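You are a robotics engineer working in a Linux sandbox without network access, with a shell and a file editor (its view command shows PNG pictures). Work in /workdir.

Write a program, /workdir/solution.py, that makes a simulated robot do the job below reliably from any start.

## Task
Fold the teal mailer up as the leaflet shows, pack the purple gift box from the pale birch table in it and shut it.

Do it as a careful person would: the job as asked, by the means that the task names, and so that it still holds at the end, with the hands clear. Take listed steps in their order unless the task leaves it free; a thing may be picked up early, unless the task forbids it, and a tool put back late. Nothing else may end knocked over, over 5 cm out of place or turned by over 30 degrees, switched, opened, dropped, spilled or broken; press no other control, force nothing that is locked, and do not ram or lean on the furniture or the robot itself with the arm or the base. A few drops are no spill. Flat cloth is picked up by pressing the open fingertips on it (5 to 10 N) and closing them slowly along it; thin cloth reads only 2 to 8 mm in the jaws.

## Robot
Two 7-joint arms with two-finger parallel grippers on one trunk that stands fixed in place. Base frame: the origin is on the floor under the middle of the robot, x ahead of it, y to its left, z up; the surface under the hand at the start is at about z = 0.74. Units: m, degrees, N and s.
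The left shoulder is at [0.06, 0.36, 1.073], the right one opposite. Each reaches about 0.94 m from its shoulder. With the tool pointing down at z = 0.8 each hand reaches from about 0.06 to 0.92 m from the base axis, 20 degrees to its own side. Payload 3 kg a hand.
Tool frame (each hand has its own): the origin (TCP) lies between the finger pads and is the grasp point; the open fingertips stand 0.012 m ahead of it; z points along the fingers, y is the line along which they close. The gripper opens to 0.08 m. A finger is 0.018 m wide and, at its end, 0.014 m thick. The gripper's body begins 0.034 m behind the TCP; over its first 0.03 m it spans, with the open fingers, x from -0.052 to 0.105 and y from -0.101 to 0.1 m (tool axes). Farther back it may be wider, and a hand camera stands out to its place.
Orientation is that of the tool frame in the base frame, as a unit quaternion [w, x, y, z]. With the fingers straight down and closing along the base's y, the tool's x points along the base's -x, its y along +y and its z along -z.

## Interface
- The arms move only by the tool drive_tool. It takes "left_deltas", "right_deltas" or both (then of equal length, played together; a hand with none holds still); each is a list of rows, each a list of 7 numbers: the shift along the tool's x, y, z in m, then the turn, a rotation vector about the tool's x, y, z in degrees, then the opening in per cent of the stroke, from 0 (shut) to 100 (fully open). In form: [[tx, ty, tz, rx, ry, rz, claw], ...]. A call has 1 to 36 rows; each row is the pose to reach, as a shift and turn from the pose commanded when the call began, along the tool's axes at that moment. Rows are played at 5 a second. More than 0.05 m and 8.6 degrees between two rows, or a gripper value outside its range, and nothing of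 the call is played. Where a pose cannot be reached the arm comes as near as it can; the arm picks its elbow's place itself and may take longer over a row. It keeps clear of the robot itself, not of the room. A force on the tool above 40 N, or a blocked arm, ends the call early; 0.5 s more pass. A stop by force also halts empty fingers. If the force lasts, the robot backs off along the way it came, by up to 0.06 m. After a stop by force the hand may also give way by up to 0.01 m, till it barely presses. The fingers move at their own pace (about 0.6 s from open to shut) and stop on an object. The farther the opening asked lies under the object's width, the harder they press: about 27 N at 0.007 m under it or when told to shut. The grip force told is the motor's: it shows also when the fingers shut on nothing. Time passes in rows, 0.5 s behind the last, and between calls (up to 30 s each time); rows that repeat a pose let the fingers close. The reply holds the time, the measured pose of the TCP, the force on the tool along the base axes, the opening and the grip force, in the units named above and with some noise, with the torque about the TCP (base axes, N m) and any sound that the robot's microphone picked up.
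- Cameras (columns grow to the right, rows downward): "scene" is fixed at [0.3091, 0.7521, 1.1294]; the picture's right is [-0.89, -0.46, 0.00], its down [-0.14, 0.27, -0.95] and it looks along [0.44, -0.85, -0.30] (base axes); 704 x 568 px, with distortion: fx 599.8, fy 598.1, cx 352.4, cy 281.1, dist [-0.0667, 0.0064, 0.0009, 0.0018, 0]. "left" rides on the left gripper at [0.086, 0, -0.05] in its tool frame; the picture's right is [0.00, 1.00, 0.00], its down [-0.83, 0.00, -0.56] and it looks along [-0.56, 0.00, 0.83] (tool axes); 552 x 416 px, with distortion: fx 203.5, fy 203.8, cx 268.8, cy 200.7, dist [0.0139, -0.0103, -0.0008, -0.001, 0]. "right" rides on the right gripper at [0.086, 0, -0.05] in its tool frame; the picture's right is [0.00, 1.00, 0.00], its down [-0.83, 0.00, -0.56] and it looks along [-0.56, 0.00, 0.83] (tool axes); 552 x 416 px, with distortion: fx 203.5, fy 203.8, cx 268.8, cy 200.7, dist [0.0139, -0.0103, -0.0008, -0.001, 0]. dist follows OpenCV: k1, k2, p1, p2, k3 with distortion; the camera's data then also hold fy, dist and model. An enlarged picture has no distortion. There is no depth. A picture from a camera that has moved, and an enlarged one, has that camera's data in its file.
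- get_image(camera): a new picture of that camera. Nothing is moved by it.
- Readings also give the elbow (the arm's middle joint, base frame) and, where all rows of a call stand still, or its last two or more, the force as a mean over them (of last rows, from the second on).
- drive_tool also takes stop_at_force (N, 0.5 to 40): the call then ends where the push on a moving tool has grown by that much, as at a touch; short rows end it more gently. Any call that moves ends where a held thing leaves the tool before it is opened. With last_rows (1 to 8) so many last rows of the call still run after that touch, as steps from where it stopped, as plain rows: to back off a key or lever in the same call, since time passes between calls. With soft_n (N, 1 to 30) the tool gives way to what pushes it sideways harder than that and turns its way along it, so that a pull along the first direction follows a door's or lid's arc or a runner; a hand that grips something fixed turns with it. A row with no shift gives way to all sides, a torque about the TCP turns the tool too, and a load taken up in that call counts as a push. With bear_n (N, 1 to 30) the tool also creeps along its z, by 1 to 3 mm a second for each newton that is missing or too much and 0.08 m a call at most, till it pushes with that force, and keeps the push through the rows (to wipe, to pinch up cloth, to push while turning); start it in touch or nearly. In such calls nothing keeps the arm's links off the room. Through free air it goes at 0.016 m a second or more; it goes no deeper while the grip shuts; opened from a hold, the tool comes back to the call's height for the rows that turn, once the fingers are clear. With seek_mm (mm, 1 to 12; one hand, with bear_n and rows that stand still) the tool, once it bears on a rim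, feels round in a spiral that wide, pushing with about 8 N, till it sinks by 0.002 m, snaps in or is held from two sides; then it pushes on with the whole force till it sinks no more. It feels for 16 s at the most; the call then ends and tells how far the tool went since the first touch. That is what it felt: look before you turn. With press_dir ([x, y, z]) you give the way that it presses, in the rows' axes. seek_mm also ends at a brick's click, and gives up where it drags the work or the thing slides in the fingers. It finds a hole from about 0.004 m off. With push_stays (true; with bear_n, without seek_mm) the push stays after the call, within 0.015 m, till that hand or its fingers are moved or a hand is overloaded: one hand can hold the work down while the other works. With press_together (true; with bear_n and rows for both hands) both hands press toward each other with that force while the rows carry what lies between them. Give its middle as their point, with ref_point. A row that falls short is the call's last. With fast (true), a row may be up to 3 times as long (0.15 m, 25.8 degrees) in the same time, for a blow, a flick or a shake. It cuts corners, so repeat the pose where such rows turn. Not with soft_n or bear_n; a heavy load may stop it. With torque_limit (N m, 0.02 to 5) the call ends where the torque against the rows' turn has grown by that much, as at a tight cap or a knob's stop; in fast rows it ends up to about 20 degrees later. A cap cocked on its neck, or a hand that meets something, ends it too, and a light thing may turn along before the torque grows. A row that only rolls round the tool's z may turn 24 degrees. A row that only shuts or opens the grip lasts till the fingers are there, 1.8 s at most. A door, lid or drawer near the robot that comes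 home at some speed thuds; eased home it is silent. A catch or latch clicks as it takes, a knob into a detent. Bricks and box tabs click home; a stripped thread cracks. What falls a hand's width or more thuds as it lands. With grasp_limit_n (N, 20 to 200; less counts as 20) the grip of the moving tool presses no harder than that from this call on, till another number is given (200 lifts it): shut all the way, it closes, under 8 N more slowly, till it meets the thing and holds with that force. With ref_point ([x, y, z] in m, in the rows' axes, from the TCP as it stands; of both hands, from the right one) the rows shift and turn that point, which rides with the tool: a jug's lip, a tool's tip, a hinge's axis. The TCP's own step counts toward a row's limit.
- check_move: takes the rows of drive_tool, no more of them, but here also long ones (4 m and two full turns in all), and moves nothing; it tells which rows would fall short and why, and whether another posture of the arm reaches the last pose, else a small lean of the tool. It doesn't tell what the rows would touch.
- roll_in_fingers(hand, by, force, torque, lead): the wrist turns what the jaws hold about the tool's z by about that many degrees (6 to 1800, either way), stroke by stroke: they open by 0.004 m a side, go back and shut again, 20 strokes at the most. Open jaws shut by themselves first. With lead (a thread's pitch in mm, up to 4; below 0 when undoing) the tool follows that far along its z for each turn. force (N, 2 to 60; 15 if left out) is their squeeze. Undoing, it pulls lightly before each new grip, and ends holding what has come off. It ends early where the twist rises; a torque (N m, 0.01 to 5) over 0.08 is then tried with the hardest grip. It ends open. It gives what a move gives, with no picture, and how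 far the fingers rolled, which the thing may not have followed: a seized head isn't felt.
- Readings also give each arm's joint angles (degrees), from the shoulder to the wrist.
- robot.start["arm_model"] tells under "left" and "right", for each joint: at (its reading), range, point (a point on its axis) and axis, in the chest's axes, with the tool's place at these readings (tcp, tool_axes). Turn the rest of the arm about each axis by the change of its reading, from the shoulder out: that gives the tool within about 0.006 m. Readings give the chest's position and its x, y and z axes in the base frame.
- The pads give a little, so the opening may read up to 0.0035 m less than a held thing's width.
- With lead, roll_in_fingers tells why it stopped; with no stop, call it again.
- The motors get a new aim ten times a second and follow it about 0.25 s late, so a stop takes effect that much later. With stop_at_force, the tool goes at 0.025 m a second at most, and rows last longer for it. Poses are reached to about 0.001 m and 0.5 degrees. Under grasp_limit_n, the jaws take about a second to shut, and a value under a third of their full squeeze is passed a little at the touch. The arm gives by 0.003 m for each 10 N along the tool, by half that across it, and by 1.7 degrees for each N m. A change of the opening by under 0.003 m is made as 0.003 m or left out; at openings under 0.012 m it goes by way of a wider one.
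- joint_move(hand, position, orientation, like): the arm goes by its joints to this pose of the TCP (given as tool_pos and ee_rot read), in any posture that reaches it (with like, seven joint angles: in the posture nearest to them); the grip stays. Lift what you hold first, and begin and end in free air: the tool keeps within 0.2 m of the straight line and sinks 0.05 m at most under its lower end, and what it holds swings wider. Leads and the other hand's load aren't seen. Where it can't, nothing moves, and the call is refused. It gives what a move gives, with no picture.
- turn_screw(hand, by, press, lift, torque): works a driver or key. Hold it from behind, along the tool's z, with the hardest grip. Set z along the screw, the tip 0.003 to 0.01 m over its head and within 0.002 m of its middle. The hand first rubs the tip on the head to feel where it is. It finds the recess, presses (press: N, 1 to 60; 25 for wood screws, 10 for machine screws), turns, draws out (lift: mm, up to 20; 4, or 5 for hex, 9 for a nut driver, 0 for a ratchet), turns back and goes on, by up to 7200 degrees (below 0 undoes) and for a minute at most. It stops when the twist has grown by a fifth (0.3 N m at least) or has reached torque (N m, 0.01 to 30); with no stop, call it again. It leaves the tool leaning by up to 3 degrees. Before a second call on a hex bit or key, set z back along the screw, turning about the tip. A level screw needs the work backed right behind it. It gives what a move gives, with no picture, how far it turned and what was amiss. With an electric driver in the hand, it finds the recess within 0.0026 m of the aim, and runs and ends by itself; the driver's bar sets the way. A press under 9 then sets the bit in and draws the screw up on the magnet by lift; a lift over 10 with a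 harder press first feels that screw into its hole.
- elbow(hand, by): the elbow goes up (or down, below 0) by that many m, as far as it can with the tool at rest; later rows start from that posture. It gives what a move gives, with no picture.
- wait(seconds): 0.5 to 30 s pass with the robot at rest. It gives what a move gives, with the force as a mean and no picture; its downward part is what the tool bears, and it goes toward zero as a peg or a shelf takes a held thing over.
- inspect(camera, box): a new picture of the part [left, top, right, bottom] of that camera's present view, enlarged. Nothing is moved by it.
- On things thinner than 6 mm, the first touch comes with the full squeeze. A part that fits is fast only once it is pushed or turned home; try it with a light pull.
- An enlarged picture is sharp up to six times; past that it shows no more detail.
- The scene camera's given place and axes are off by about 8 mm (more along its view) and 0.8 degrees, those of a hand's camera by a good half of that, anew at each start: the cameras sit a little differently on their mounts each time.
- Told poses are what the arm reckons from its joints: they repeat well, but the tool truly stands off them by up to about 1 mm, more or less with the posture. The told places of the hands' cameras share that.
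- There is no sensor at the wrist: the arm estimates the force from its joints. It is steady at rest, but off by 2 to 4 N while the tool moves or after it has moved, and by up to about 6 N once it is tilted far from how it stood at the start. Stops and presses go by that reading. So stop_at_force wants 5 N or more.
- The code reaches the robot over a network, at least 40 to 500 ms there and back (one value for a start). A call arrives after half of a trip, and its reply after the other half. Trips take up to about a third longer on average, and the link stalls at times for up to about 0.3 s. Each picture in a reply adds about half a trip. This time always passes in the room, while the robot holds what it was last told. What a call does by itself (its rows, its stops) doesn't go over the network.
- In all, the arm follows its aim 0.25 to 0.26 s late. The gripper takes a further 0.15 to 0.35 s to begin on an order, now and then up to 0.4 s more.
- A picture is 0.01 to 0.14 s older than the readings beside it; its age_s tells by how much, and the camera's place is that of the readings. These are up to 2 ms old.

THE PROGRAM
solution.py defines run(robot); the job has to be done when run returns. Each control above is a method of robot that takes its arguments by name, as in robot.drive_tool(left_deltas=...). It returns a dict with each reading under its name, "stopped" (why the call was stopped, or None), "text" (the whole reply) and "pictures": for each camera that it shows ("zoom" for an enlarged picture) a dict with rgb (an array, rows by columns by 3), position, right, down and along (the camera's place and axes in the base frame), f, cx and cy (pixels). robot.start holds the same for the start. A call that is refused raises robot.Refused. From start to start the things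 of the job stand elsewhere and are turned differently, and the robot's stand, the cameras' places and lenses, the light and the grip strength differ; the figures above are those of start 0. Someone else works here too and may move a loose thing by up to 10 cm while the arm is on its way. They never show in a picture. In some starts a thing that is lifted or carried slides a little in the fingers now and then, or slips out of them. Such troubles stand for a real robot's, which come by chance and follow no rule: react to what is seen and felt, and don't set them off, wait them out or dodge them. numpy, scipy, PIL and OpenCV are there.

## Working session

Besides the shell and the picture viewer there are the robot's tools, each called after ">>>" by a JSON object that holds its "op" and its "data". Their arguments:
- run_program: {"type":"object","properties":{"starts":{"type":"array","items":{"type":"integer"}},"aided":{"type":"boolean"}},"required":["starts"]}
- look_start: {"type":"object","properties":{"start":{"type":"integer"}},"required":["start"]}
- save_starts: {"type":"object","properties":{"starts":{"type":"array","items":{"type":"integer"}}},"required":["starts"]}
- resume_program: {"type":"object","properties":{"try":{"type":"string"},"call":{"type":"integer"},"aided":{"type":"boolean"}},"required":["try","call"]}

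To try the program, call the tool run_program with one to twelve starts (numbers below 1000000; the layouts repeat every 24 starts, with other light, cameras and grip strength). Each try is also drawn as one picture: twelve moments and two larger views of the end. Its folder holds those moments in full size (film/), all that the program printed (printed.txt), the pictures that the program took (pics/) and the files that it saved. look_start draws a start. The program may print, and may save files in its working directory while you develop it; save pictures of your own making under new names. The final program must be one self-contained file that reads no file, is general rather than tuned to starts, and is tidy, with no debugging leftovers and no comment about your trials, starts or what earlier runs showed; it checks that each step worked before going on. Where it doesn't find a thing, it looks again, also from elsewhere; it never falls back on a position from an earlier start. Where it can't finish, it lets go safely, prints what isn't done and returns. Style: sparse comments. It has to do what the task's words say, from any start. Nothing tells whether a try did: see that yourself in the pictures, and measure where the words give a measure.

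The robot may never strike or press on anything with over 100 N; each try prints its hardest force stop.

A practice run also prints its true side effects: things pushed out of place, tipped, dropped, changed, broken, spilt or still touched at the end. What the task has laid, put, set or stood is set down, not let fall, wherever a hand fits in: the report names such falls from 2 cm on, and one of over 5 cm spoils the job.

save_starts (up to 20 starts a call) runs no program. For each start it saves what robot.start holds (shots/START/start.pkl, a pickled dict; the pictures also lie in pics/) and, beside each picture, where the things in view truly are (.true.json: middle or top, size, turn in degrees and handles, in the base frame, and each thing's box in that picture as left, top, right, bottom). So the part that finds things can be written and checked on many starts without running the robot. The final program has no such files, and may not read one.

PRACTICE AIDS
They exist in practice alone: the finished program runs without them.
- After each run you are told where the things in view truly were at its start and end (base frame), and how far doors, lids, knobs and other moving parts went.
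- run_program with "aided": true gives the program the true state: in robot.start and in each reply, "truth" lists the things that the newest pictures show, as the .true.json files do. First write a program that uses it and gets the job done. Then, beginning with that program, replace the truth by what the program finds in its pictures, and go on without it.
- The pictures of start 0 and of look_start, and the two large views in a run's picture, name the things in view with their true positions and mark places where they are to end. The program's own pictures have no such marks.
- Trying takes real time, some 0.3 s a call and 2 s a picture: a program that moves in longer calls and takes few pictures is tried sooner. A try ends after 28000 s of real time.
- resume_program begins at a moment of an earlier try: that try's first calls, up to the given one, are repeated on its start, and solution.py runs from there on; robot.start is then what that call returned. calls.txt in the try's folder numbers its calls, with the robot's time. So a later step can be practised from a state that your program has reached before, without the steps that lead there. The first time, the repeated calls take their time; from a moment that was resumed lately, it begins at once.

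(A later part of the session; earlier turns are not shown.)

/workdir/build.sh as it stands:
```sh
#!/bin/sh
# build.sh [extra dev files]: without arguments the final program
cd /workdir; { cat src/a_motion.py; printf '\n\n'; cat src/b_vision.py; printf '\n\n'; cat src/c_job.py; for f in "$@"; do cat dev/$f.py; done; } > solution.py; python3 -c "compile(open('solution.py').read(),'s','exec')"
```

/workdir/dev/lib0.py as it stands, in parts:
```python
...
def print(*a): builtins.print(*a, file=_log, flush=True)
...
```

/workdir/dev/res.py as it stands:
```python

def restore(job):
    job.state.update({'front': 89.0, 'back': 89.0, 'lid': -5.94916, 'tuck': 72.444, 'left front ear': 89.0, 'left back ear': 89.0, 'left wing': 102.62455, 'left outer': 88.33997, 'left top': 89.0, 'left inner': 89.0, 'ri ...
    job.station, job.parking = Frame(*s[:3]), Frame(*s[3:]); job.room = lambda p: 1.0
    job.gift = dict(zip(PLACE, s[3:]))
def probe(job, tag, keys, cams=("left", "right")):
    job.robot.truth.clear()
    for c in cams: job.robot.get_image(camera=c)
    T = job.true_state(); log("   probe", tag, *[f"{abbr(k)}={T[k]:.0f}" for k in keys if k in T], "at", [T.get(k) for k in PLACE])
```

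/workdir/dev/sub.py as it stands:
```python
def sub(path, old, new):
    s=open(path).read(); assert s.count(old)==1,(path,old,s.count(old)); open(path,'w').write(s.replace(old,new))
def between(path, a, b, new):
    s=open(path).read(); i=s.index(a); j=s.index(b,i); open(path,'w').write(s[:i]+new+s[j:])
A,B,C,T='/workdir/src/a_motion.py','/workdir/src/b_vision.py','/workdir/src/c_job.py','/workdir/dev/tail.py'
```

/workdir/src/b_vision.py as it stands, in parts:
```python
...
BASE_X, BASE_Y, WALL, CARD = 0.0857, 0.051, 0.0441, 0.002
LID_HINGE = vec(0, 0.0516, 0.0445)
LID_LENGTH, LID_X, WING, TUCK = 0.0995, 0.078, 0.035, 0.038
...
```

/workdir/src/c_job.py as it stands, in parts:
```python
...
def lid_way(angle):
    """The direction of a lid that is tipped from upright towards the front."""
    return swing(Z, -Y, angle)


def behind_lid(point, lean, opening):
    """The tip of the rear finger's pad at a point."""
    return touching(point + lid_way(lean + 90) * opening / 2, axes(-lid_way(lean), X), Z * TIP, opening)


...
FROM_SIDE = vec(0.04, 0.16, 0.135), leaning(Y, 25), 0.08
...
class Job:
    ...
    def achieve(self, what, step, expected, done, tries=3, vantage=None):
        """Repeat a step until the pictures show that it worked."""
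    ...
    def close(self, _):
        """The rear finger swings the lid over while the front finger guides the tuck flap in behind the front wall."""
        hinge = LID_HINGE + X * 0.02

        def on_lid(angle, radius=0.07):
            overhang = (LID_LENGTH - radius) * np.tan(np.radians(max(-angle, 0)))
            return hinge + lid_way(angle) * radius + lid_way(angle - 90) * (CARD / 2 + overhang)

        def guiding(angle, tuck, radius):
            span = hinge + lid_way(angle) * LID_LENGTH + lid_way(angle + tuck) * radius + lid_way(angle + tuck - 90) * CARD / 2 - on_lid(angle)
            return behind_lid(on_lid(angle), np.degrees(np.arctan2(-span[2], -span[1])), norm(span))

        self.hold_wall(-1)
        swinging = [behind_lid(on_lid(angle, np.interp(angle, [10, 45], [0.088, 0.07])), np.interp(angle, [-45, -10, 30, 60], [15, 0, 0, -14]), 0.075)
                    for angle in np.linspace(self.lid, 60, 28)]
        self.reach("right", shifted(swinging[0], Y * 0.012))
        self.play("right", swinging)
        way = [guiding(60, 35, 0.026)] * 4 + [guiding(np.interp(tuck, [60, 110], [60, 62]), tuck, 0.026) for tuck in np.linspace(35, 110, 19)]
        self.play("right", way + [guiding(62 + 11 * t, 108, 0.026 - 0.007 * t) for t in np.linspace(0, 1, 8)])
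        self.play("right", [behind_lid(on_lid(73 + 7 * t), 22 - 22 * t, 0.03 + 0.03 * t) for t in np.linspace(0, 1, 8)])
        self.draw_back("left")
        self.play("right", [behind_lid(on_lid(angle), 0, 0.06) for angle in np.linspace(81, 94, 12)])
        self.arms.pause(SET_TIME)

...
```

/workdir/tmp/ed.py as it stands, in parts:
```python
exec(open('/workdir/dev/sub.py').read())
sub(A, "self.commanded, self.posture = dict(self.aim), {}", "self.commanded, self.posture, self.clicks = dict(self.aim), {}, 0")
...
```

>>> {"op": "resume_program", "data": {"try": "076_start22", "call": 275, "aided": true}}

```text
start 22: the program ran to its end; ended at 990 s after 95 calls; force stops 0; side effects: none; picture: runs/083_start22/film.png
truly, at the start (base frame, m): teal mailer middle [0.719, 0.241, 0.741], turned -174.0 degrees; gift box middle [0.712, -0.061, 0.75], turned 170.0 degrees; teal mailer inside top [0.72, 0.237, 0.742], turned -174.0 degrees; gift box middle [0.79, -0.18, 0.75], turned 3.0 degrees; teal mailer right front ear middle [0.607, 0.301, 0.741], turned to -0.0 degrees (shut 90.0, open 0.0); teal mailer tuck flap middle [0.742, 0.028, 0.741], turned to -0.0 degrees (shut 90.0, open 0.0); teal mailer front wall middle [0.712, 0.313, 0.741], turned to 0.0 degrees (shut 90.0, open 0.0); teal mailer right outer wall middle [0.612, 0.229, 0.741], turned to -0.0 degrees (shut 90.0, open 0.0); teal mailer right wall top middle [0.588, 0.227, 0.741], turned to -0.0 degrees (shut 90.0, open 0.0); teal mailer right inner wall middle [0.564, 0.224, 0.741], turned to -0.0 degrees (shut 90.0, open 0.0); teal mailer right lid wing middle [0.642, 0.084, 0.741], turned to 0.0 degrees (shut 90.0, open 0.0); teal mailer lid middle [0.735,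 0.097, 0.741], turned to -0.0 degrees (shut 90.0, open 0.0); teal mailer right back ear middle [0.622, 0.159, 0.741], turned to 0.0 degrees (shut 90.0, open 0.0); teal mailer left front ear middle [0.816, 0.323, 0.741], turned to -0.0 degrees (shut 90.0, open 0.0); teal mailer back wall middle [0.727, 0.168, 0.741], turned to -0.0 degrees (shut 90.0, open 0.0); gift box middle [0.79, 0.5, 0.75], turned 5.0 degrees
truly, at the end (base frame, m): teal mailer middle [0.621, -0.012, 0.741], turned -85.0 degrees; gift box middle [0.621, -0.013, 0.752], turned 95.0 degrees; teal mailer inside top [0.625, -0.012, 0.742], turned -85.0 degrees; teal mailer right lid wing middle [0.625, -0.088, 0.801], turned to 94.7 degrees (shut 90.0, open 0.0); teal mailer right wall top middle [0.628, -0.096, 0.785], turned to 87.9 degrees (shut 90.0, open 0.0); teal mailer tuck flap middle [0.581, -0.016, 0.858], turned to -32.9 degrees (shut 90.0, open 0.0); teal mailer left lid wing middle [0.613, 0.061, 0.802], turned to 103.3 degrees (shut 90.0, open 0.0); teal mailer left wall top middle [0.614, 0.071, 0.785], turned to 88.7 degrees (shut 90.0, open 0.0); teal mailer right outer wall middle [0.628, -0.098, 0.763], turned to 89.4 degrees (shut 90.0, open 0.0); teal mailer right inner wall middle [0.627, -0.093, 0.764], turned to 91.1 degrees (shut 90.0, open 0.0); teal mailer left outer wall middle [0.613, 0.073, 0.763], turned to 89.4 degrees (shut 90.0, open 0.0); teal mailer lid middle [0.63, -0.011, 0.813], turned to 55.4 degrees (shut 90.0, open 0.0); teal mailer left inner wall middle [0.614, 0.068, 0.764], turned to 90.3 degrees (shut 90.0, open 0.0); gift box middle [0.79, -0.18, 0.75], turned 3.0 degrees; teal mailer front wall middle [0.57, -0.016, 0.763], turned to 90.8 degrees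 (shut 90.0, open 0.0); teal mailer back wall middle [0.671, -0.008, 0.763], turned to 90.6 degrees (shut 90.0, open 0.0)
truly, parts that move: teal mailer right front ear turns from 90 (shut) to 0 (open) degrees: -0 at the start, -0 to 89.4 on the way, 89.4 at the end; teal mailer tuck flap turns from 90 (shut) to 0 (open) degrees: -0 at the start, -91.7 to 72.7 on the way, -32.9 at the end; teal mailer front wall turns from 90 (shut) to 0 (open) degrees: 0 at the start, 0 to 91 on the way, 90.8 at the end; teal mailer right outer wall turns from 90 (shut) to 0 (open) degrees: -0 at the start, -0 to 89.4 on the way, 89.4 at the end; teal mailer right wall top turns from 90 (shut) to 0 (open) degrees: -0 at the start, -0 to 87.9 on the way, 87.9 at the end; teal mailer right inner wall turns from 90 (shut) to 0 (open) degrees: -0 at the start, -0 to 91.2 on the way, 91.1 at the end; teal mailer right lid wing turns from 90 (shut) to 0 (open) degrees: 0 at the start, 0 to 94.9 on the way, 94.7 at the end; teal mailer lid turns from 90 (shut) to 0 (open) degrees: -0 at the start, -80 to 89.6 on the way, 55.4 at the end
Setback while trying to pack the gift box: test drop
Not finished: could not shut the lid. 92
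```

```bash
cd /workdir && sed -n '/== shut the lid/,$p' runs/083*/log.txt | cut -c1-250 | grep -v " joint "; sed -n '/== shut the lid/,$p' runs/078*/log.txt | cut -c1-250 | grep -v " joint "
```

```text
== shut the lid (call 47, t=839.5) STATE {'front': 89.0, 'back': 89.0, 'lid': -46.53689, 'tuck': 57.2378, 'left front ear': 89.0, 'left back ear': 89.0, 'left wing': 102.62455, 'left outer': 88.33997, 'left top': 89.0, 'left inner': 89.0, 'right fron
#48 t=846.5 drive n=14 l p=[0.5976 0.0852 0.8006] F=[-2.1, -0.5, 1.1] w=0.0 g=28.1 q=[ -47   76   62  119 -100   21   14] 
#49 t=848.4 drive n=6 l p=[0.5976 0.0845 0.7969] F=[-3.0, -1.9, 19.5] w=0.0 g=28.2 q=[ -47   77   61  118 -101   20   14] 
#50 t=852.4 drive n=15 r p=[ 0.7323 -0.0061  0.8359] F=[-0.9, -2.9, -0.2] w=0.0751 g=0.1 q=[-18  81  74  80 -91  67 -37] 
#51 t=858.8 drive n=28 r p=[ 0.5941 -0.032   0.8422] F=[-1.0, 0.9, 1.9] w=0.0751 g=0.2 q=[-24  80  79  92 -68  87 -36] 
#52 t=865.8 drive n=31 r p=[ 0.6022 -0.0305  0.8122] F=[-2.4, -1.4, 0.3] w=0.031 g=0.1 q=[ -33   75   72  114 -105   61  -14] 
#53 t=868.2 drive n=8 r p=[ 0.5896 -0.033   0.8105] F=[-0.7, -0.1, 1.9] w=0.0601 g=0.8 q=[-30  78  75 105 -82  73 -28] 
#54 t=870.0 drive n=5 l p=[0.5827 0.1123 0.8274] F=[-1.6, -1.4, 1.1] w=0.0 g=27.9 q=[-53  72  64 125 -97  21  12] 
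#55 t=873.2 drive n=12 r p=[ 0.5892 -0.0332  0.7976] F=[-2.9, -4.0, 11.8] w=0.0596 g=0.0 q=[-30  79  74 105 -84  72 -28] 
#56 t=881.0 wait n=0 l p=[0.583  0.1125 0.8278] F=[-1.8, -0.7, 1.1] w=0.0 g=28.8 q=[-53  72  64 125 -97  21  11] r p=[ 0.5892 -0.0331  0.7975] F=[-1.3, -3.3, 11.7] w=0.0599 g=0.1 q=[-30  79  74 105 -84  72 -28] 
#57 t=884.3 drive n=12 l p=[0.6206 0.2499 1.0398] F=[-1.2, -0.7, 1.3] w=0.0799 g=0.1 q=[-75  61  97 123 -57  60 -15] r p=[ 0.6207 -0.2503  1.0402] F=[-0.7, 0.4, -0.4] w=0.0799 g=0.0 q=[-72  76 102 121 -69  73 -10] 
#60 t=887.7 drive n=5 l p=[0.6209 0.16   0.8748] F=[-0.3, -1.1, 1.1] w=0.0799 g=0.1 q=[-57  76  78 118 -66  53 -40] 
#62 t=891.3 drive n=8 l p=[0.6206 0.2503 1.0403] F=[-1.8, -0.9, 0.5] w=0.0799 g=0.1 q=[-75  61  97 123 -57  60 -15] r p=[ 0.6209 -0.2499  1.0401] F=[-0.3, -1.1, 0.0] w=0.0799 g=0.1 q=[-72  76 101 121 -69  73 -10] 
   look obs08 0.93 true=(0.624,-0.006,-83.0) err=(0.6,-0.6,0.2) fro=90/89 bac=91/89 lid=55/57 tuc=-36/114 lw=103/103 lo=89/88 lt=89/89 li=90/89 rfe=89/89 rw=95/95 ro=89/90 rt=88/89 ri=91/89
#63 t=896.5 drive n=14 l p=[0.5962 0.085  0.8003] F=[-2.5, -1.6, 1.3] w=0.0 g=29.0 q=[-46  75  61 119 -94  20   6] 
#64 t=898.4 drive n=6 l p=[0.5962 0.0853 0.7948] F=[-1.1, -2.8, 15.1] w=0.0 g=30.2 q=[-46  75  60 118 -94  19   6] 
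#65 t=902.0 drive n=14 r p=[ 0.5995 -0.0301  0.8444] F=[-0.5, -1.9, -2.1] w=0.0751 g=0.1 q=[-25  79  79  93 -69  85 -32] 
#66 t=908.5 drive n=28 r p=[ 0.5858 -0.0315  0.8412] F=[0.1, -1.6, -1.1] w=0.0751 g=0.0 q=[-26  79  79  95 -68  85 -32] 
#67 t=915.4 drive n=31 r p=[ 0.5933 -0.0307  0.8115] F=[-1.9, -1.3, -1.2] w=0.031 g=0.0 q=[ -33   74   72  115 -104   61   -9] 
#68 t=917.8 drive n=8 r p=[ 0.5802 -0.032   0.8102] F=[1.3, -1.6, -0.2] w=0.0605 g=0.6 q=[-30  78  75 106 -82  73 -24] 
#69 t=919.6 drive n=5 l p=[0.5833 0.1134 0.8284] F=[-1.8, -0.3, -0.1] w=0.0 g=29.7 q=[-53  71  63 125 -91  20   3] 
#70 t=922.8 drive n=12 r p=[ 0.5804 -0.0324  0.7975] F=[-2.9, -3.4, 10.9] w=0.0599 g=0.1 q=[-30  78  74 106 -83  71 -23] 
#71 t=930.7 wait n=0 l p=[0.5833 0.1133 0.8283] F=[-1.8, -0.4, 0.1] w=0.0 g=29.1 q=[-53  71  63 125 -91  20   3] r p=[ 0.5804 -0.0323  0.7974] F=[-1.3, -2.4, 10.6] w=0.0601 g=0.0 q=[-30  78  74 106 -83  71 -23] 
#72 t=933.9 drive n=12 l p=[0.6205 0.2501 1.04  ] F=[-1.5, -1.4, -0.1] w=0.0799 g=0.0 q=[-75  59  96 123 -55  59 -16] r p=[ 0.6209 -0.2504  1.0403] F=[0.0, -1.8, -1.3] w=0.0799 g=0.1 q=[-72  76 101 122 -69  72  -9] 
#75 t=937.3 drive n=5 l p=[0.6207 0.1606 0.875 ] F=[-0.9, -1.8, 0.9] w=0.0799 g=0.0 q=[-57  74  77 118 -64  52 -41] 
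#77 t=940.9 drive n=8 l p=[0.6208 0.2495 1.0402] F=[-1.2, -1.6, 0.4] w=0.0799 g=0.0 q=[-75  59  96 123 -55  59 -16] r p=[ 0.621  -0.2502  1.0399] F=[-0.5, -2.2, 0.0] w=0.0799 g=0.1 q=[-72  76 101 122 -69  72  -9] 
   look obs09 0.94 true=(0.622,-0.009,-85.0) err=(0.7,-0.8,0.5) fro=91/89 bac=91/89 lid=55/57 tuc=-33/114 lfe=89/89 lw=103/103 lo=89/88 lt=89/89 li=90/89 rfe=89/89 rw=95/95 ro=89/90 rt=88/89 ri=91/89
#78 t=945.4 drive n=14 l p=[0.5968 0.083  0.8006] F=[-2.4, -1.7, 0.9] w=0.0 g=29.7 q=[-45  73  60 119 -90  18   2] 
#79 t=947.4 drive n=6 l p=[0.5969 0.0827 0.7945] F=[-0.9, -1.8, 15.1] w=0.0 g=29.5 q=[-45  74  59 118 -90  17   2] 
#80 t=951.0 drive n=14 r p=[ 0.5975 -0.0326  0.8446] F=[-0.2, -1.4, -0.6] w=0.0751 g=0.0 q=[-26  78  79  94 -68  84 -31] 
#81 t=957.4 drive n=28 r p=[ 0.5831 -0.0335  0.8416] F=[1.4, 0.2, 0.7] w=0.0751 g=0.6 q=[-26  78  78  96 -67  84 -30] 
#82 t=964.5 drive n=31 r p=[ 0.5911 -0.0327  0.8117] F=[-2.3, -0.6, 0.9] w=0.032 g=0.1 q=[ -32   72   71  116 -104   61   -7] 
#83 t=966.9 drive n=8 r p=[ 0.5779 -0.0339  0.8097] F=[-0.6, -1.7, 0.0] w=0.0599 g=0.0 q=[-30  77  75 107 -81  72 -22] 
#84 t=968.7 drive n=5 l p=[0.5847 0.112  0.8281] F=[-2.9, -0.9, 0.3] w=0.0 g=29.5 q=[-52  70  62 125 -86  18  -1] 
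#85 t=971.9 drive n=12 r p=[ 0.5775 -0.0337  0.7977] F=[-1.8, -4.1, 8.9] w=0.0596 g=0.1 q=[-30  77  73 107 -82  70 -21] 
#86 t=979.7 wait n=0 l p=[0.5845 0.1116 0.8279] F=[-2.7, -0.9, 0.2] w=0.0 g=29.7 q=[-52  70  62 125 -86  18  -2] r p=[ 0.5778 -0.0335  0.7977] F=[-0.8, -3.2, 8.5] w=0.0596 g=0.0 q=[-30  77  73 107 -82  70 -21] 
#87 t=982.9 drive n=12 l p=[0.6206 0.2501 1.0402] F=[-1.7, -2.1, 0.7] w=0.0799 g=0.1 q=[-76  57  96 123 -53  58 -17] r p=[ 0.6208 -0.2499  1.0395] F=[0.6, -1.1, -0.8] w=0.0799 g=0.2 q=[-72  75 101 122 -68  71 -10] 
#90 t=986.4 drive n=5 l p=[0.6205 0.1607 0.875 ] F=[-1.9, -1.2, 0.2] w=0.0799 g=0.1 q=[-57  73  77 118 -63  50 -41] 
#92 t=990.0 drive n=8 l p=[0.6213 0.2502 1.04  ] F=[-1.5, -2.0, 0.0] w=0.0799 g=0.0 q=[-75  57  96 123 -53  58 -17] r p=[ 0.6209 -0.25    1.0395] F=[-0.3, -1.1, 0.1] w=0.0799 g=0.0 q=[-72  75 101 122 -68  71 -10] 
   look obs10 0.93 true=(0.621,-0.012,-85.0) err=(0.7,-0.8,-0.3) fro=91/89 bac=91/89 lid=55/57 tuc=-33/111 lfe=89/89 lw=103/103 lo=89/88 lt=89/89 li=90/89 rfe=89/89 rw=95/95 ro=89/90 rt=88/89 ri=91/89
== shut the lid (call 33, t=806.3) STATE {'front': 89.0, 'back': 89.0, 'lid': -45.86967, 'tuck': 57.26075, 'left front ear': 89.0, 'left back ear': 89.0, 'left wing': 102.62455, 'left outer': 88.33997, 'left top': 89.0, 'left inner': 89.0, 'right fro
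#34 t=814.2 drive n=14 l p=[0.6031 0.0811 0.8004] F=[-1.2, -0.5, 1.6] w=0.0 g=29.5 q=[-48  81  64 118 -96  25   3] 
#35 t=816.2 drive n=6 l p=[0.603  0.0804 0.7968] F=[-2.1, -2.0, 18.8] w=0.0 g=29.6 q=[-48  81  64 117 -96  24   2] 
#36 t=820.0 drive n=15 r p=[ 0.7337 -0.0195  0.8473] F=[-2.3, -1.4, 0.1] w=0.0749 g=0.0 q=[-11  81  75  66 -76  80 -44] 
#37 t=826.0 drive n=26 r p=[ 0.5904 -0.0363  0.8413] F=[0.7, -2.0, 1.2] w=0.0749 g=0.1 q=[-26  78  78  94 -67  85 -32] 
#38 t=833.0 drive n=31 r p=[ 0.5981 -0.0349  0.8127] F=[-0.3, -0.4, 1.8] w=0.0301 g=2.3 q=[ -33   73   72  115 -104   61   -8] 
#39 t=835.4 drive n=8 r p=[ 0.5856 -0.0363  0.8101] F=[1.0, -0.7, -0.4] w=0.0605 g=0.2 q=[-30  77  75 106 -81  72 -24] 
#40 t=837.1 drive n=5 l p=[0.5905 0.1095 0.828 ] F=[-2.0, -1.8, 1.2] w=0.0 g=29.8 q=[-55  77  66 124 -92  25   0] 
#41 t=840.4 drive n=12 r p=[ 0.5854 -0.0367  0.7951] F=[-3.6, -1.2, 4.9] w=0.0601 g=0.2 q=[-30  78  73 106 -82  71 -24] 
#42 t=848.1 wait n=0 l p=[0.5905 0.1093 0.8278] F=[-2.0, -1.7, 1.1] w=0.0 g=29.6 q=[-54  77  66 124 -92  25   0] r p=[ 0.5855 -0.0366  0.7951] F=[-3.7, -0.9, 4.7] w=0.0601 g=0.1 q=[-30  78  73 106 -82  71 -23] 
#43 t=851.5 drive n=12 l p=[0.6204 0.2493 1.0399] F=[-2.3, 0.0, -0.3] w=0.0796 g=0.0 q=[-75  63  97 122 -58  62 -14] r p=[ 0.6207 -0.2505  1.0399] F=[-1.5, -0.5, 0.1] w=0.0799 g=0.1 q=[-72  75 101 121 -68  71 -10] 
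#46 t=854.8 drive n=5 l p=[0.6209 0.1605 0.8748] F=[-0.8, -1.1, 1.0] w=0.0796 g=0.1 q=[-58  77  79 117 -68  54 -39] 
#48 t=858.4 drive n=8 l p=[0.6213 0.2502 1.0403] F=[-1.5, -1.2, 0.9] w=0.0796 g=0.0 q=[-74  63  97 122 -58  62 -14] r p=[ 0.6205 -0.2502  1.04  ] F=[-2.1, -0.8, 1.2] w=0.0799 g=0.0 q=[-72  75 101 122 -68  71 -10] 
   look obs05 0.92 true=(0.628,-0.012,-84.0) err=(0.6,-0.6,-0.4) fro=89/89 bac=91/89 lid=92/89 tuc=88/90 lfe=89/89 lbe=89/89 lw=103/103 lo=89/88 lt=89/89 li=90/89 rfe=89/89 rbe=89/89 rw=95/95 ro=89/90 rt=88/89 ri=91/89
```

View /workdir/runs/083_start22/film.png

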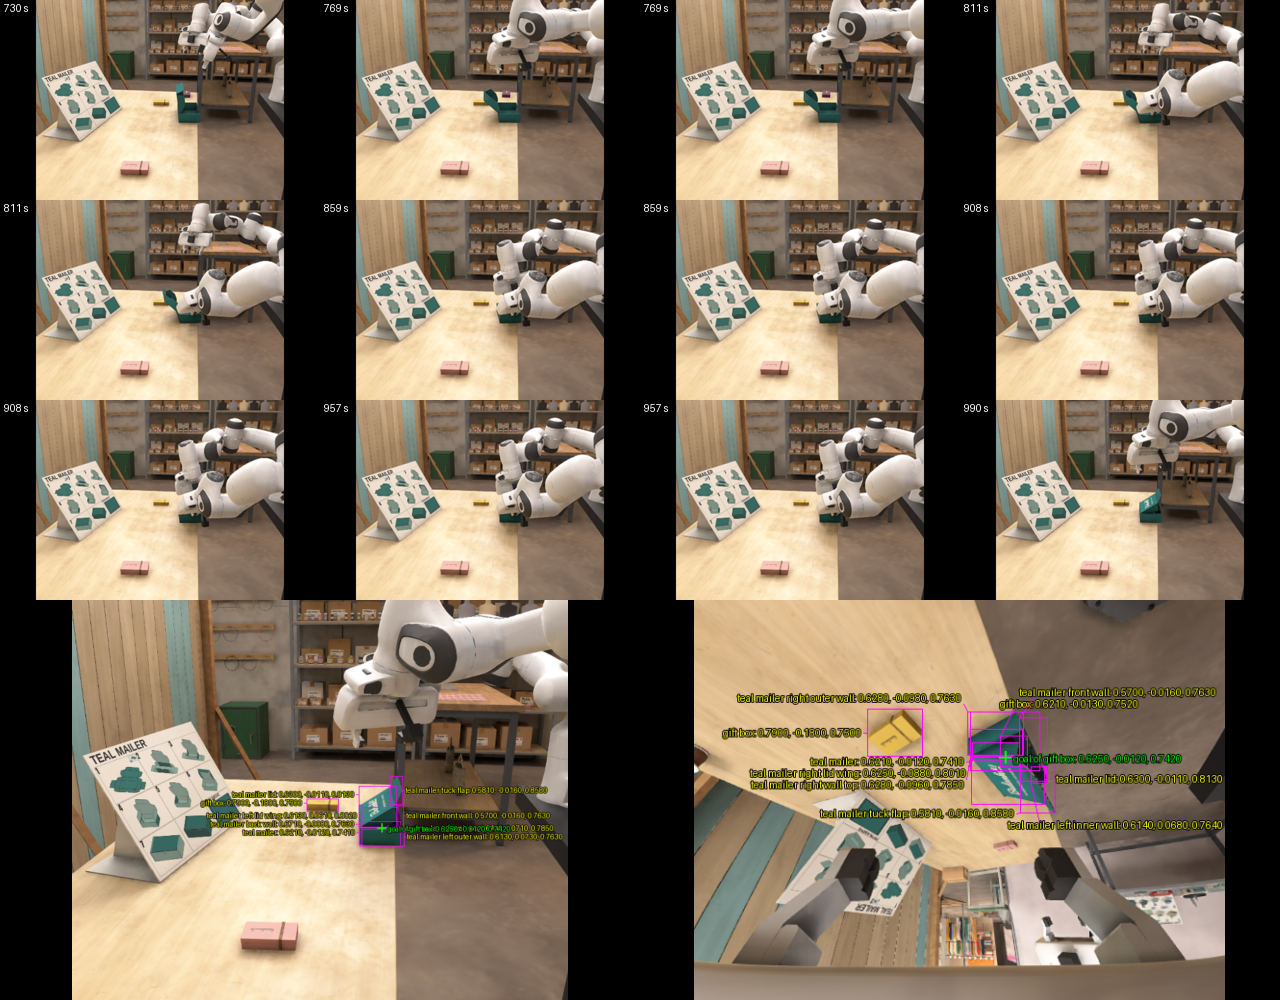

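```bash
cd /workdir && cat dev/mkres.py; python3 dev/mkres.py 083_start22 "shut the lid"; cat dev/res.py | cut -c1-300; sed -n '318,330p' runs/083*/calls.txt; wc -l runs/083*/calls.txt
```

```text
"""python3 dev/mkres.py RUN 'step text' -> dev/res.py with restore(job); prints the call number"""
import sys,re
line=[l for l in open(f'/workdir/runs/{sys.argv[1]}/log.txt') if l.startswith('== '+sys.argv[2])][int(sys.argv[3]) if len(sys.argv)>3 else 0]
st,sn=re.search(r'STATE (\{.*\}) STATION (\[.*\])',line).groups()
open('/workdir/dev/res.py','w').write(f'''
def restore(job):
    job.state.update({st}); s = {sn}
    job.station, job.parking = Frame(*s[:3]), Frame(*s[3:]); job.room = lambda p: 1.0
    job.gift = dict(zip(PLACE, s[3:]))
def probe(job, tag, keys, cams=("left", "right")):
    job.robot.truth.clear()
    for c in cams: job.robot.get_image(camera=c)
    T = job.true_state(); log("   probe", tag, *[f"{{abbr(k)}}={{T[k]:.0f}}" for k in keys if k in T], "at", [T.get(k) for k in PLACE])
''')
print(re.search(r'call (\d+)',line)[1])
47

def restore(job):
    job.state.update({'front': 89.0, 'back': 89.0, 'lid': -46.53689, 'tuck': 57.2378, 'left front ear': 89.0, 'left back ear': 89.0, 'left wing': 102.62455, 'left outer': 88.33997, 'left top': 89.0, 'left inner': 89.0, 'right front ear': 89.0, 'right back ear': 89.0, 'right wing': 94.88624, 'right o
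    job.station, job.parking = Frame(*s[:3]), Frame(*s[3:]); job.room = lambda p: 1.0
    job.gift = dict(zip(PLACE, s[3:]))
def probe(job, tag, keys, cams=("left", "right")):
    job.robot.truth.clear()
    for c in cams: job.robot.get_image(camera=c)
    T = job.true_state(); log("   probe", tag, *[f"{abbr(k)}={T[k]:.0f}" for k in keys if k in T], "at", [T.get(k) for k in PLACE])
318 829.0 s drive_tool
319 831.6 s drive_tool
320 836.2 s drive_tool
321 839.5 s drive_tool
322 839.8 s inspect
323 840.3 s inspect
324 841.6 s get_image
325 842.1 s get_image
326 846.5 s drive_tool
327 848.4 s drive_tool
328 852.4 s drive_tool
329 858.8 s drive_tool
330 865.8 s drive_tool
370 runs/083_start22/calls.txt
```

```bash
cd /workdir && cp dev/x.py dev/x_drop.py && cat > dev/x.py <<'EOF'
def main(job):
    restore(job)
    play = job.play
    def probing(hand, poses, **o):
        if hand == "right" and len(poses) > 20 and not hasattr(job, "probed"):
            job.probed = True
            probe(job, "reached", ["lid", "tuck"], ["right", "scene"])
            for i in range(0, len(poses), 4):
                play(hand, poses[i:i + 4], **o); probe(job, f"row {i + 4}", ["lid", "tuck"], ["right"])
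        else: play(hand, poses, **o)
    job.play = probing
    job.achieve("shut the lid", job.close, {"lid": 90, "tuck": 90}, lambda: job.state["lid"] > 86, 1, FROM_SIDE)
EOF
./build.sh tail res x
```

```text
(no output)
```

>>> {"op": "resume_program", "data": {"try": "083_start22", "call": 325, "aided": true}}

```text
start 22: the program ran to its end; ended at 902 s after 35 calls; force stops 0; side effects: none; picture: runs/084_start22/film.png
truly, at the start (base frame, m): teal mailer middle [0.719, 0.241, 0.741], turned -174.0 degrees; gift box middle [0.712, -0.061, 0.75], turned 170.0 degrees; teal mailer inside top [0.72, 0.237, 0.742], turned -174.0 degrees; gift box middle [0.79, -0.18, 0.75], turned 3.0 degrees; teal mailer right front ear middle [0.607, 0.301, 0.741], turned to -0.0 degrees (shut 90.0, open 0.0); teal mailer tuck flap middle [0.742, 0.028, 0.741], turned to -0.0 degrees (shut 90.0, open 0.0); teal mailer front wall middle [0.712, 0.313, 0.741], turned to 0.0 degrees (shut 90.0, open 0.0); teal mailer right outer wall middle [0.612, 0.229, 0.741], turned to -0.0 degrees (shut 90.0, open 0.0); teal mailer right wall top middle [0.588, 0.227, 0.741], turned to -0.0 degrees (shut 90.0, open 0.0); teal mailer right inner wall middle [0.564, 0.224, 0.741], turned to -0.0 degrees (shut 90.0, open 0.0); teal mailer right lid wing middle [0.642, 0.084, 0.741], turned to 0.0 degrees (shut 90.0, open 0.0); teal mailer lid middle [0.735, 0.097, 0.741], turned to -0.0 degrees (shut 90.0, open 0.0); teal mailer right back ear middle [0.622, 0.159, 0.741], turned to 0.0 degrees (shut 90.0, open 0.0); teal mailer left front ear middle [0.816, 0.323, 0.741], turned to -0.0 degrees (shut 90.0, open 0.0); teal mailer back wall middle [0.727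, 0.168, 0.741], turned to -0.0 degrees (shut 90.0, open 0.0); gift box middle [0.79, 0.5, 0.75], turned 5.0 degrees
truly, at the end (base frame, m): 
truly, parts that move: teal mailer right front ear turns from 90 (shut) to 0 (open) degrees: -0 at the start, -0 to 89.4 on the way, 89.4 at the end; teal mailer tuck flap turns from 90 (shut) to 0 (open) degrees: -0 at the start, -0 to 116.8 on the way, 87.9 at the end; teal mailer front wall turns from 90 (shut) to 0 (open) degrees: 0 at the start, 0 to 90 on the way, 89.4 at the end; teal mailer right outer wall turns from 90 (shut) to 0 (open) degrees: -0 at the start, -0 to 89.4 on the way, 89.4 at the end; teal mailer right wall top turns from 90 (shut) to 0 (open) degrees: -0 at the start, -0 to 87.9 on the way, 87.9 at the end; teal mailer right inner wall turns from 90 (shut) to 0 (open) degrees: -0 at the start, -0 to 91.2 on the way, 91.1 at the end; teal mailer right lid wing turns from 90 (shut) to 0 (open) degrees: 0 at the start, 0 to 94.9 on the way, 94.8 at the end; teal mailer lid turns from 90 (shut) to 0 (open) degrees: -0 at the start, -80 to 91.5 on the way, 91.5 at the end
Done 32 902.3
```

```bash
cd /workdir && grep -E "probe|look" runs/084*/log.txt | cut -c1-200; ls runs/084*/pics | head -30
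```

```text
   probe reached lid=-56 tuc=71 at [0.63, -0.004, -79.0]
   probe row 4 lid=-42 tuc=63 at [0.629, -0.005, -80.0]
   probe row 8 lid=-25 tuc=41 at [0.629, -0.005, -80.0]
   probe row 12 lid=-9 tuc=58 at [0.628, -0.005, -81.0]
   probe row 16 lid=7 tuc=58 at [0.628, -0.005, -81.0]
   probe row 20 lid=23 tuc=58 at [0.628, -0.005, -81.0]
   probe row 24 lid=39 tuc=58 at [0.628, -0.005, -81.0]
   probe row 28 lid=56 tuc=58 at [0.628, -0.005, -81.0]
   look est {'fro': 89.0, 'bac': 89.0, 'lid': 108.791, 'tuc': 89.073, 'lfe': 89.0, 'lbe': 89.0, 'lw': 102.625, 'lo': 88.34, 'lt': 89.0, 'li': 89.0, 'rfe': 89.0, 'rbe': 89.0, 'rw': 94.886, 'ro': 89.725
379_right.json
379_right.png
380_left.json
380_left.png
381_right.json
381_right.png
387_right.json
387_right.png
388_scene.json
388_scene.png
390_right.json
390_right.png
392_right.json
392_right.png
394_right.json
394_right.png
396_right.json
396_right.png
398_right.json
398_right.png
400_right.json
400_right.png
402_right.json
402_right.png
411_zoom.json
411_zoom.png
412_zoom.json
412_zoom.png
415_zoom.json
415_zoom.png
```

```bash
cd /workdir && tail -22 runs/084*/log.txt | cut -c1-420; python3 -c "
import cv2,numpy as np
ims=[cv2.imread(f'runs/084_start22/pics/{n}_zoom.png') for n in (411,412,415)]
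cv2.imwrite('tmp/m.png',np.hstack([cv2.resize(i,(440,332)) for i in ims]))"
```

```text
   probe row 8 lid=-25 tuc=41 at [0.629, -0.005, -80.0]
#10 t=860.4 drive n=4 r p=[ 0.6564 -0.0208  0.8846] F=[-0.2, -0.3, -0.8] w=0.0751 g=0.0 q=[-23  76  80  89 -76  81 -37] 
   probe row 12 lid=-9 tuc=58 at [0.628, -0.005, -81.0]
#12 t=862.4 drive n=4 r p=[ 0.6327 -0.0256  0.8818] F=[1.4, 0.1, -1.4] w=0.0751 g=0.4 q=[-26  76  81  95 -77  80 -34] 
   probe row 16 lid=7 tuc=58 at [0.628, -0.005, -81.0]
#14 t=864.5 drive n=4 r p=[ 0.6137 -0.0289  0.8664] F=[1.1, -0.6, 0.6] w=0.0751 g=0.3 q=[-28  76  80 100 -78  78 -32] 
   probe row 20 lid=23 tuc=58 at [0.628, -0.005, -81.0]
#16 t=866.5 drive n=4 r p=[ 0.6031 -0.0304  0.8524] F=[1.3, 0.8, -0.5] w=0.0751 g=0.2 q=[-27  78  80  97 -74  82 -34] 
   probe row 24 lid=39 tuc=58 at [0.628, -0.005, -81.0]
#18 t=868.5 drive n=4 r p=[ 0.5943 -0.0324  0.8419] F=[-0.4, -0.1, -0.2] w=0.0751 g=0.1 q=[-24  80  79  92 -69  87 -36] 
   probe row 28 lid=56 tuc=58 at [0.628, -0.005, -81.0]
#20 t=875.9 drive n=31 r p=[ 0.6021 -0.0314  0.8128] F=[-1.0, -0.8, 2.9] w=0.0322 g=7.0 q=[ -33   75   72  114 -105   61  -14] 
#21 t=878.3 drive n=8 r p=[ 0.5894 -0.0339  0.8101] F=[-1.8, -1.7, 0.3] w=0.0598 g=0.1 q=[-30  78  76 105 -82  73 -28] 
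#22 t=880.1 drive n=5 l p=[0.5837 0.1139 0.8276] F=[-1.5, -1.7, 0.6] w=0.0 g=28.1 q=[-53  72  64 125 -98  21  12] 
#23 t=883.2 drive n=12 r p=[ 0.5885 -0.034   0.7955] F=[0.3, -2.2, 7.8] w=0.0596 g=0.0 q=[-30  80  74 105 -84  72 -28] 
#24 t=891.1 wait n=0 l p=[0.5836 0.1138 0.8276] F=[-1.4, -1.3, 1.1] w=0.0 g=28.4 q=[-53  72  64 125 -98  21  12] r p=[ 0.5886 -0.034   0.7954] F=[0.6, -1.8, 7.6] w=0.0596 g=0.0 q=[-30  80  74 105 -84  72 -28] 
#25 t=894.4 drive n=12 l p=[0.6209 0.2497 1.0408] F=[-1.7, -1.2, 1.0] w=0.0799 g=0.1 q=[-75  61  97 122 -57  61 -15] r p=[ 0.6208 -0.2499  1.0408] F=[-1.4, -2.0, 1.1] w=0.0797 g=0.0 q=[-72  76 102 121 -69  73  -9] 
#26 t=895.7 joint n=0 l p=[0.6209 0.2494 1.0403] F=[-1.8, -1.5, -0.1] w=0.0799 g=0.0 q=[-73  72 100 122 -66  69 -11] 
#27 t=896.8 joint n=0 r p=[ 0.6208 -0.2497  1.0397] F=[1.8, -1.8, -0.3] w=0.0797 g=0.2 q=[-72  73 100 121 -67  70 -10] 
#30 t=899.5 drive n=5 l p=[0.6208 0.1598 0.8746] F=[-1.5, -0.3, 1.6] w=0.0799 g=0.2 q=[-58  82  81 117 -71  58 -39] 
#32 t=902.3 drive n=8 l p=[0.6207 0.2505 1.0398] F=[-2.6, -0.6, 0.7] w=0.0799 g=0.0 q=[-74  68  98 122 -62  65 -12] r p=[ 0.6209 -0.2492  1.0396] F=[-0.5, 0.4, -0.5] w=0.0797 g=0.0 q=[-73  73 100 122 -67  70 -10] 
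   look est {'fro': 89.0, 'bac': 89.0, 'lid': 108.791, 'tuc': 89.073, 'lfe': 89.0, 'lbe': 89.0, 'lw': 102.625, 'lo': 88.34, 'lt': 89.0, 'li': 89.0, 'rfe': 89.0, 'rbe': 89.0, 'rw': 94.886, 'ro': 89.725, 'rt': 89.0, 'ri': 89.0, 'x': 0.628, 'y': -0.007, 'yaw': 278.675}
```

View /workdir/tmp/m.png

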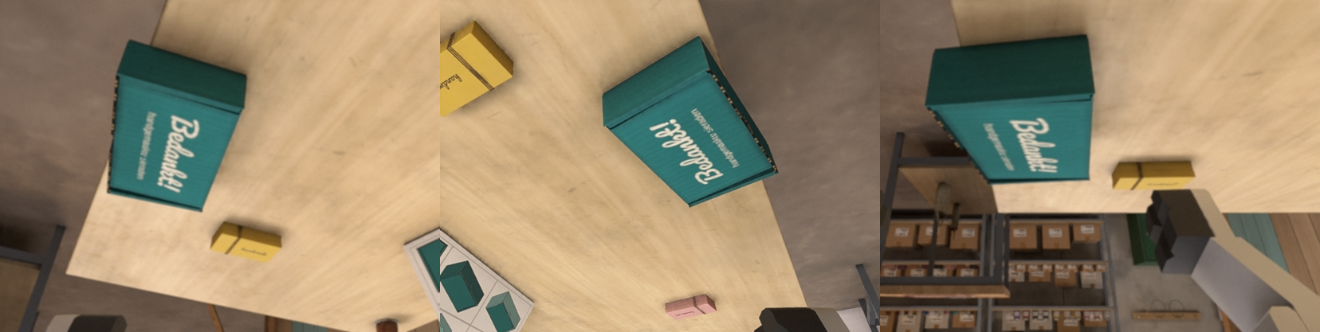

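```bash
cd /workdir && python3 - <<'EOF'
exec(open('/workdir/dev/sub.py').read())
sub(C, '''        swinging = [behind_lid(on_lid(angle, np.interp(angle, [10, 45], [0.088, 0.07])), np.interp(angle, [-45, -10, 30, 60], [15, 0, 0, -14]), 0.075)
                    for angle in np.linspace(self.lid, 60, 28)]
''', '''        # While the lid leans back, only its very edge is pushed, so that the palm stays above the tuck flap.
        swinging = [behind_lid(on_lid(angle, np.interp(angle, [-40, -10, 10, 45], [0.098, 0.092, 0.088, 0.07])),
                               np.interp(angle, [-45, -10, 30, 60], [10, 0, 0, -14]), 0.075) for angle in np.linspace(self.lid, 60, 28)]
''')
EOF
./build.sh tail res x
cat > tmp/palm.py <<'EOF'
exec(open('/workdir/src/a_motion.py').read()); exec(open('/workdir/src/b_vision.py').read()); exec(open('/workdir/src/c_job.py').read())
hinge = LID_HINGE
def on_lid(angle, radius=0.07):
    overhang = (LID_LENGTH - radius) * np.tan(np.radians(max(-angle, 0)))
    return hinge + lid_way(angle) * radius + lid_way(angle - 90) * (CARD / 2 + overhang)
for angle in range(-50, 61, 10):
    p = behind_lid(on_lid(angle, np.interp(angle, [-40, -10, 10, 45], [0.098, 0.092, 0.088, 0.07])), np.interp(angle, [-45, -10, 30, 60], [10, 0, 0, -14]), 0.075)
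    crease = hinge + lid_way(angle) * LID_LENGTH
    print(angle, 'crease', ((crease - p[0]) @ p[1] * 1000).round(1), *[(t, ((crease + lid_way(angle + t) * TUCK - p[0]) @ p[1] * 1000).round(1)[1:]) for t in (45, 57, 72)])
EOF
python3 tmp/palm.py; python3 dev/dry.py 0.63 0 close | tail -12
```

```text
-50 crease [  0.  -37.4   8.8] (45, array([-47.2, -27.9])) (57, array([-39.4, -29.1])) (72, array([-29.5, -28.3]))
-40 crease [  0.  -37.1   9.3] (45, array([-39.5, -28.6])) (57, array([-31.6, -28.3])) (72, array([-22. , -25.6]))
-30 crease [  0.  -37.1   7.4] (45, array([-31. , -30.1])) (57, array([-23.3, -28. ])) (72, array([-14.6, -23.2]))
-20 crease [  0.  -36.9   5.8] (45, array([-22.5, -29.4])) (57, array([-15.5, -25.7])) (72, array([ -8.1, -19.1]))
-10 crease [  0.  -36.5   4.2] (45, array([-14.7, -26.9])) (57, array([ -8.7, -21.7])) (72, array([ -3. , -13.6]))
0 crease [  0.  -36.5   2.5] (45, array([ -9.6, -24.4])) (57, array([ -4.6, -18.2])) (72, array([-0.4, -9.2]))
10 crease [  0.  -34.5   0.8] (45, array([ -3.4, -20.9])) (57, array([  0.5, -14. ])) (72, array([ 3.1, -4.4]))
20 crease [  0.  -30.9  -3.3] (45, array([  3.6, -19.4])) (57, array([  6.2, -11.8])) (72, array([ 7.1, -2. ]))
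30 crease [  0.  -25.7  -6.4] (45, array([ 11. , -16.2])) (57, array([12.2, -8.4])) (72, array([11.4,  1.5]))
40 crease [  0.  -17.9  -6.4] (45, array([20.1, -6.7])) (57, array([19.4,  1.2])) (72, array([16.1, 10.6]))
50 crease [  0.  -11.6  -2.2] (45, array([25.2,  7.2])) (57, array([22.4, 14.7])) (72, array([16.9, 22.9]))
60 crease [ 0.  -8.9  4.8] (45, array([24.4, 23.3])) (57, array([19.8, 29.8])) (72, array([12.4, 36.3]))
```

>>> {"op": "resume_program", "data": {"try": "083_start22", "call": 325, "aided": true}}

```text
start 22: the program ran to its end; ended at 902 s after 35 calls; force stops 0; side effects: none; picture: runs/085_start22/film.png
truly, at the start (base frame, m): teal mailer middle [0.719, 0.241, 0.741], turned -174.0 degrees; gift box middle [0.712, -0.061, 0.75], turned 170.0 degrees; teal mailer inside top [0.72, 0.237, 0.742], turned -174.0 degrees; gift box middle [0.79, -0.18, 0.75], turned 3.0 degrees; teal mailer right front ear middle [0.607, 0.301, 0.741], turned to -0.0 degrees (shut 90.0, open 0.0); teal mailer tuck flap middle [0.742, 0.028, 0.741], turned to -0.0 degrees (shut 90.0, open 0.0); teal mailer front wall middle [0.712, 0.313, 0.741], turned to 0.0 degrees (shut 90.0, open 0.0); teal mailer right outer wall middle [0.612, 0.229, 0.741], turned to -0.0 degrees (shut 90.0, open 0.0); teal mailer right wall top middle [0.588, 0.227, 0.741], turned to -0.0 degrees (shut 90.0, open 0.0); teal mailer right inner wall middle [0.564, 0.224, 0.741], turned to -0.0 degrees (shut 90.0, open 0.0); teal mailer right lid wing middle [0.642, 0.084, 0.741], turned to 0.0 degrees (shut 90.0, open 0.0); teal mailer lid middle [0.735, 0.097, 0.741], turned to -0.0 degrees (shut 90.0, open 0.0); teal mailer right back ear middle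 [0.622, 0.159, 0.741], turned to 0.0 degrees (shut 90.0, open 0.0); teal mailer left front ear middle [0.816, 0.323, 0.741], turned to -0.0 degrees (shut 90.0, open 0.0); teal mailer back wall middle [0.727, 0.168, 0.741], turned to -0.0 degrees (shut 90.0, open 0.0); gift box middle [0.79, 0.5, 0.75], turned 5.0 degrees
truly, at the end (base frame, m): teal mailer middle [0.629, -0.006, 0.741], turned -80.0 degrees; gift box middle [0.629, -0.007, 0.752], turned 100.0 degrees; teal mailer inside top [0.633, -0.005, 0.742], turned -80.0 degrees; teal mailer right wall top middle [0.643, -0.088, 0.785], turned to 87.9 degrees (shut 90.0, open 0.0); teal mailer left wall top middle [0.614, 0.077, 0.785], turned to 88.7 degrees (shut 90.0, open 0.0); teal mailer right outer wall middle [0.644, -0.09, 0.763], turned to 89.4 degrees (shut 90.0, open 0.0); teal mailer right lid wing middle [0.641, -0.081, 0.767], turned to 94.8 degrees (shut 90.0, open 0.0); teal mailer right inner wall middle [0.643, -0.085, 0.764], turned to 91.1 degrees (shut 90.0, open 0.0); teal mailer left outer wall middle [0.614, 0.079, 0.763], turned to 89.4 degrees (shut 90.0, open 0.0); teal mailer left inner wall middle [0.615, 0.074, 0.764], turned to 90.3 degrees (shut 90.0, open 0.0); teal mailer left lid wing middle [0.615, 0.067, 0.768], turned to 103.2 degrees (shut 90.0, open 0.0); gift box middle [0.79, -0.18, 0.75], turned 3.0 degrees; teal mailer lid middle [0.629, -0.006, 0.783], turned to 91.5 degrees (shut 90.0, open 0.0); teal mailer front wall middle [0.578, -0.015, 0.763], turned to 89.4 degrees (shut 90.0, open 0.0); teal mailer tuck flap middle [0.58, -0.014, 0.762], turned to 87.9 degrees (shut 90.0, open 0.0); teal mailer back wall middle [0.679, 0.003, 0.763], turned to 90.9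 degrees (shut 90.0, open 0.0)
truly, parts that move: teal mailer right front ear turns from 90 (shut) to 0 (open) degrees: -0 at the start, -0 to 89.4 on the way, 89.4 at the end; teal mailer tuck flap turns from 90 (shut) to 0 (open) degrees: -0 at the start, -0 to 116.1 on the way, 87.9 at the end; teal mailer front wall turns from 90 (shut) to 0 (open) degrees: 0 at the start, 0 to 90 on the way, 89.4 at the end; teal mailer right outer wall turns from 90 (shut) to 0 (open) degrees: -0 at the start, -0 to 89.4 on the way, 89.4 at the end; teal mailer right wall top turns from 90 (shut) to 0 (open) degrees: -0 at the start, -0 to 87.9 on the way, 87.9 at the end; teal mailer right inner wall turns from 90 (shut) to 0 (open) degrees: -0 at the start, -0 to 91.1 on the way, 91.1 at the end; teal mailer right lid wing turns from 90 (shut) to 0 (open) degrees: 0 at the start, 0 to 94.8 on the way, 94.8 at the end; teal mailer lid turns from 90 (shut) to 0 (open) degrees: -0 at the start, -47.6 to 91.5 on the way, 91.5 at the end
Done 32 902.1
```

```bash
cd /workdir && grep -E "probe|look" runs/085*/log.txt | cut -c1-200
```

```text
   probe reached lid=-48 tuc=58 at [0.631, -0.004, -79.0]
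   probe row 4 lid=-37 tuc=58 at [0.631, -0.004, -79.0]
   probe row 8 lid=-22 tuc=59 at [0.63, -0.004, -79.0]
   probe row 12 lid=-6 tuc=59 at [0.63, -0.004, -80.0]
   probe row 16 lid=9 tuc=59 at [0.63, -0.005, -80.0]
   probe row 20 lid=26 tuc=59 at [0.63, -0.005, -80.0]
   probe row 24 lid=40 tuc=59 at [0.63, -0.005, -80.0]
   probe row 28 lid=57 tuc=59 at [0.63, -0.005, -80.0]
   look obs01 0.92 true=(0.629,-0.006,-80.0) err=(1.0,-0.3,-0.2) fro=89/89 bac=91/89 lid=92/90 tuc=88/85 lw=103/103 lo=89/88 lt=89/89 li=90/89 rw=95/95 ro=89/90 rt=88/89 ri=91/89
```

```bash
cd /workdir && sed -n '/== pack/,/== shut/p' runs/083*/log.txt | cut -c1-200 | grep -E "gift|look|stopped"; ./build.sh tail
```

```text
== pack the gift box (call 14, t=769.4) STATE {'front': 89.0, 'back': 89.0, 'lid': -46.59979, 'tuck': 56.72775, 'left front ear': 89.0, 'left back ear': 89.0, 'left wing': 102.62455, 'left outer': 88.
   gift obs02 [  0.6504  -0.366  270.1464] true {'x': 0.651, 'y': -0.367, 'yaw': -90.0, 'lift': -0.0004999999999999449}
   look obs03 0.95 true=(0.63,-0.004,-80.0) err=(1.9,-0.5,0.5) fro=90/89 bac=89/89 lid=-47/-46 tuc=58/58 lbe=89/89 lw=103/103 lo=89/88 lt=89/89 li=90/89 rfe=89/89 rbe=89/89 rw=95/95 ro=89/90 rt=88/89 
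   gift obs04 [  0.6296  -0.1893 271.8295] true {'x': 0.629, 'y': -0.191, 'yaw': 96.0, 'lift': -0.0004999999999999449}
   gift obs05 [  0.6289  -0.1907 276.2119] true {'x': 0.629, 'y': -0.191, 'yaw': 96.0, 'lift': -0.0004999999999999449}
   look est {'fro': 89.0, 'bac': 89.0, 'lid': -46.537, 'tuc': 57.238, 'lfe': 89.0, 'lbe': 89.0, 'lw': 102.625, 'lo': 88.34, 'lt': 89.0, 'li': 89.0, 'rfe': 89.0, 'rbe': 89.0, 'rw': 94.886, 'ro': 89.725
   gift obs07 [  0.6323  -0.0052 279.7136] true None
```

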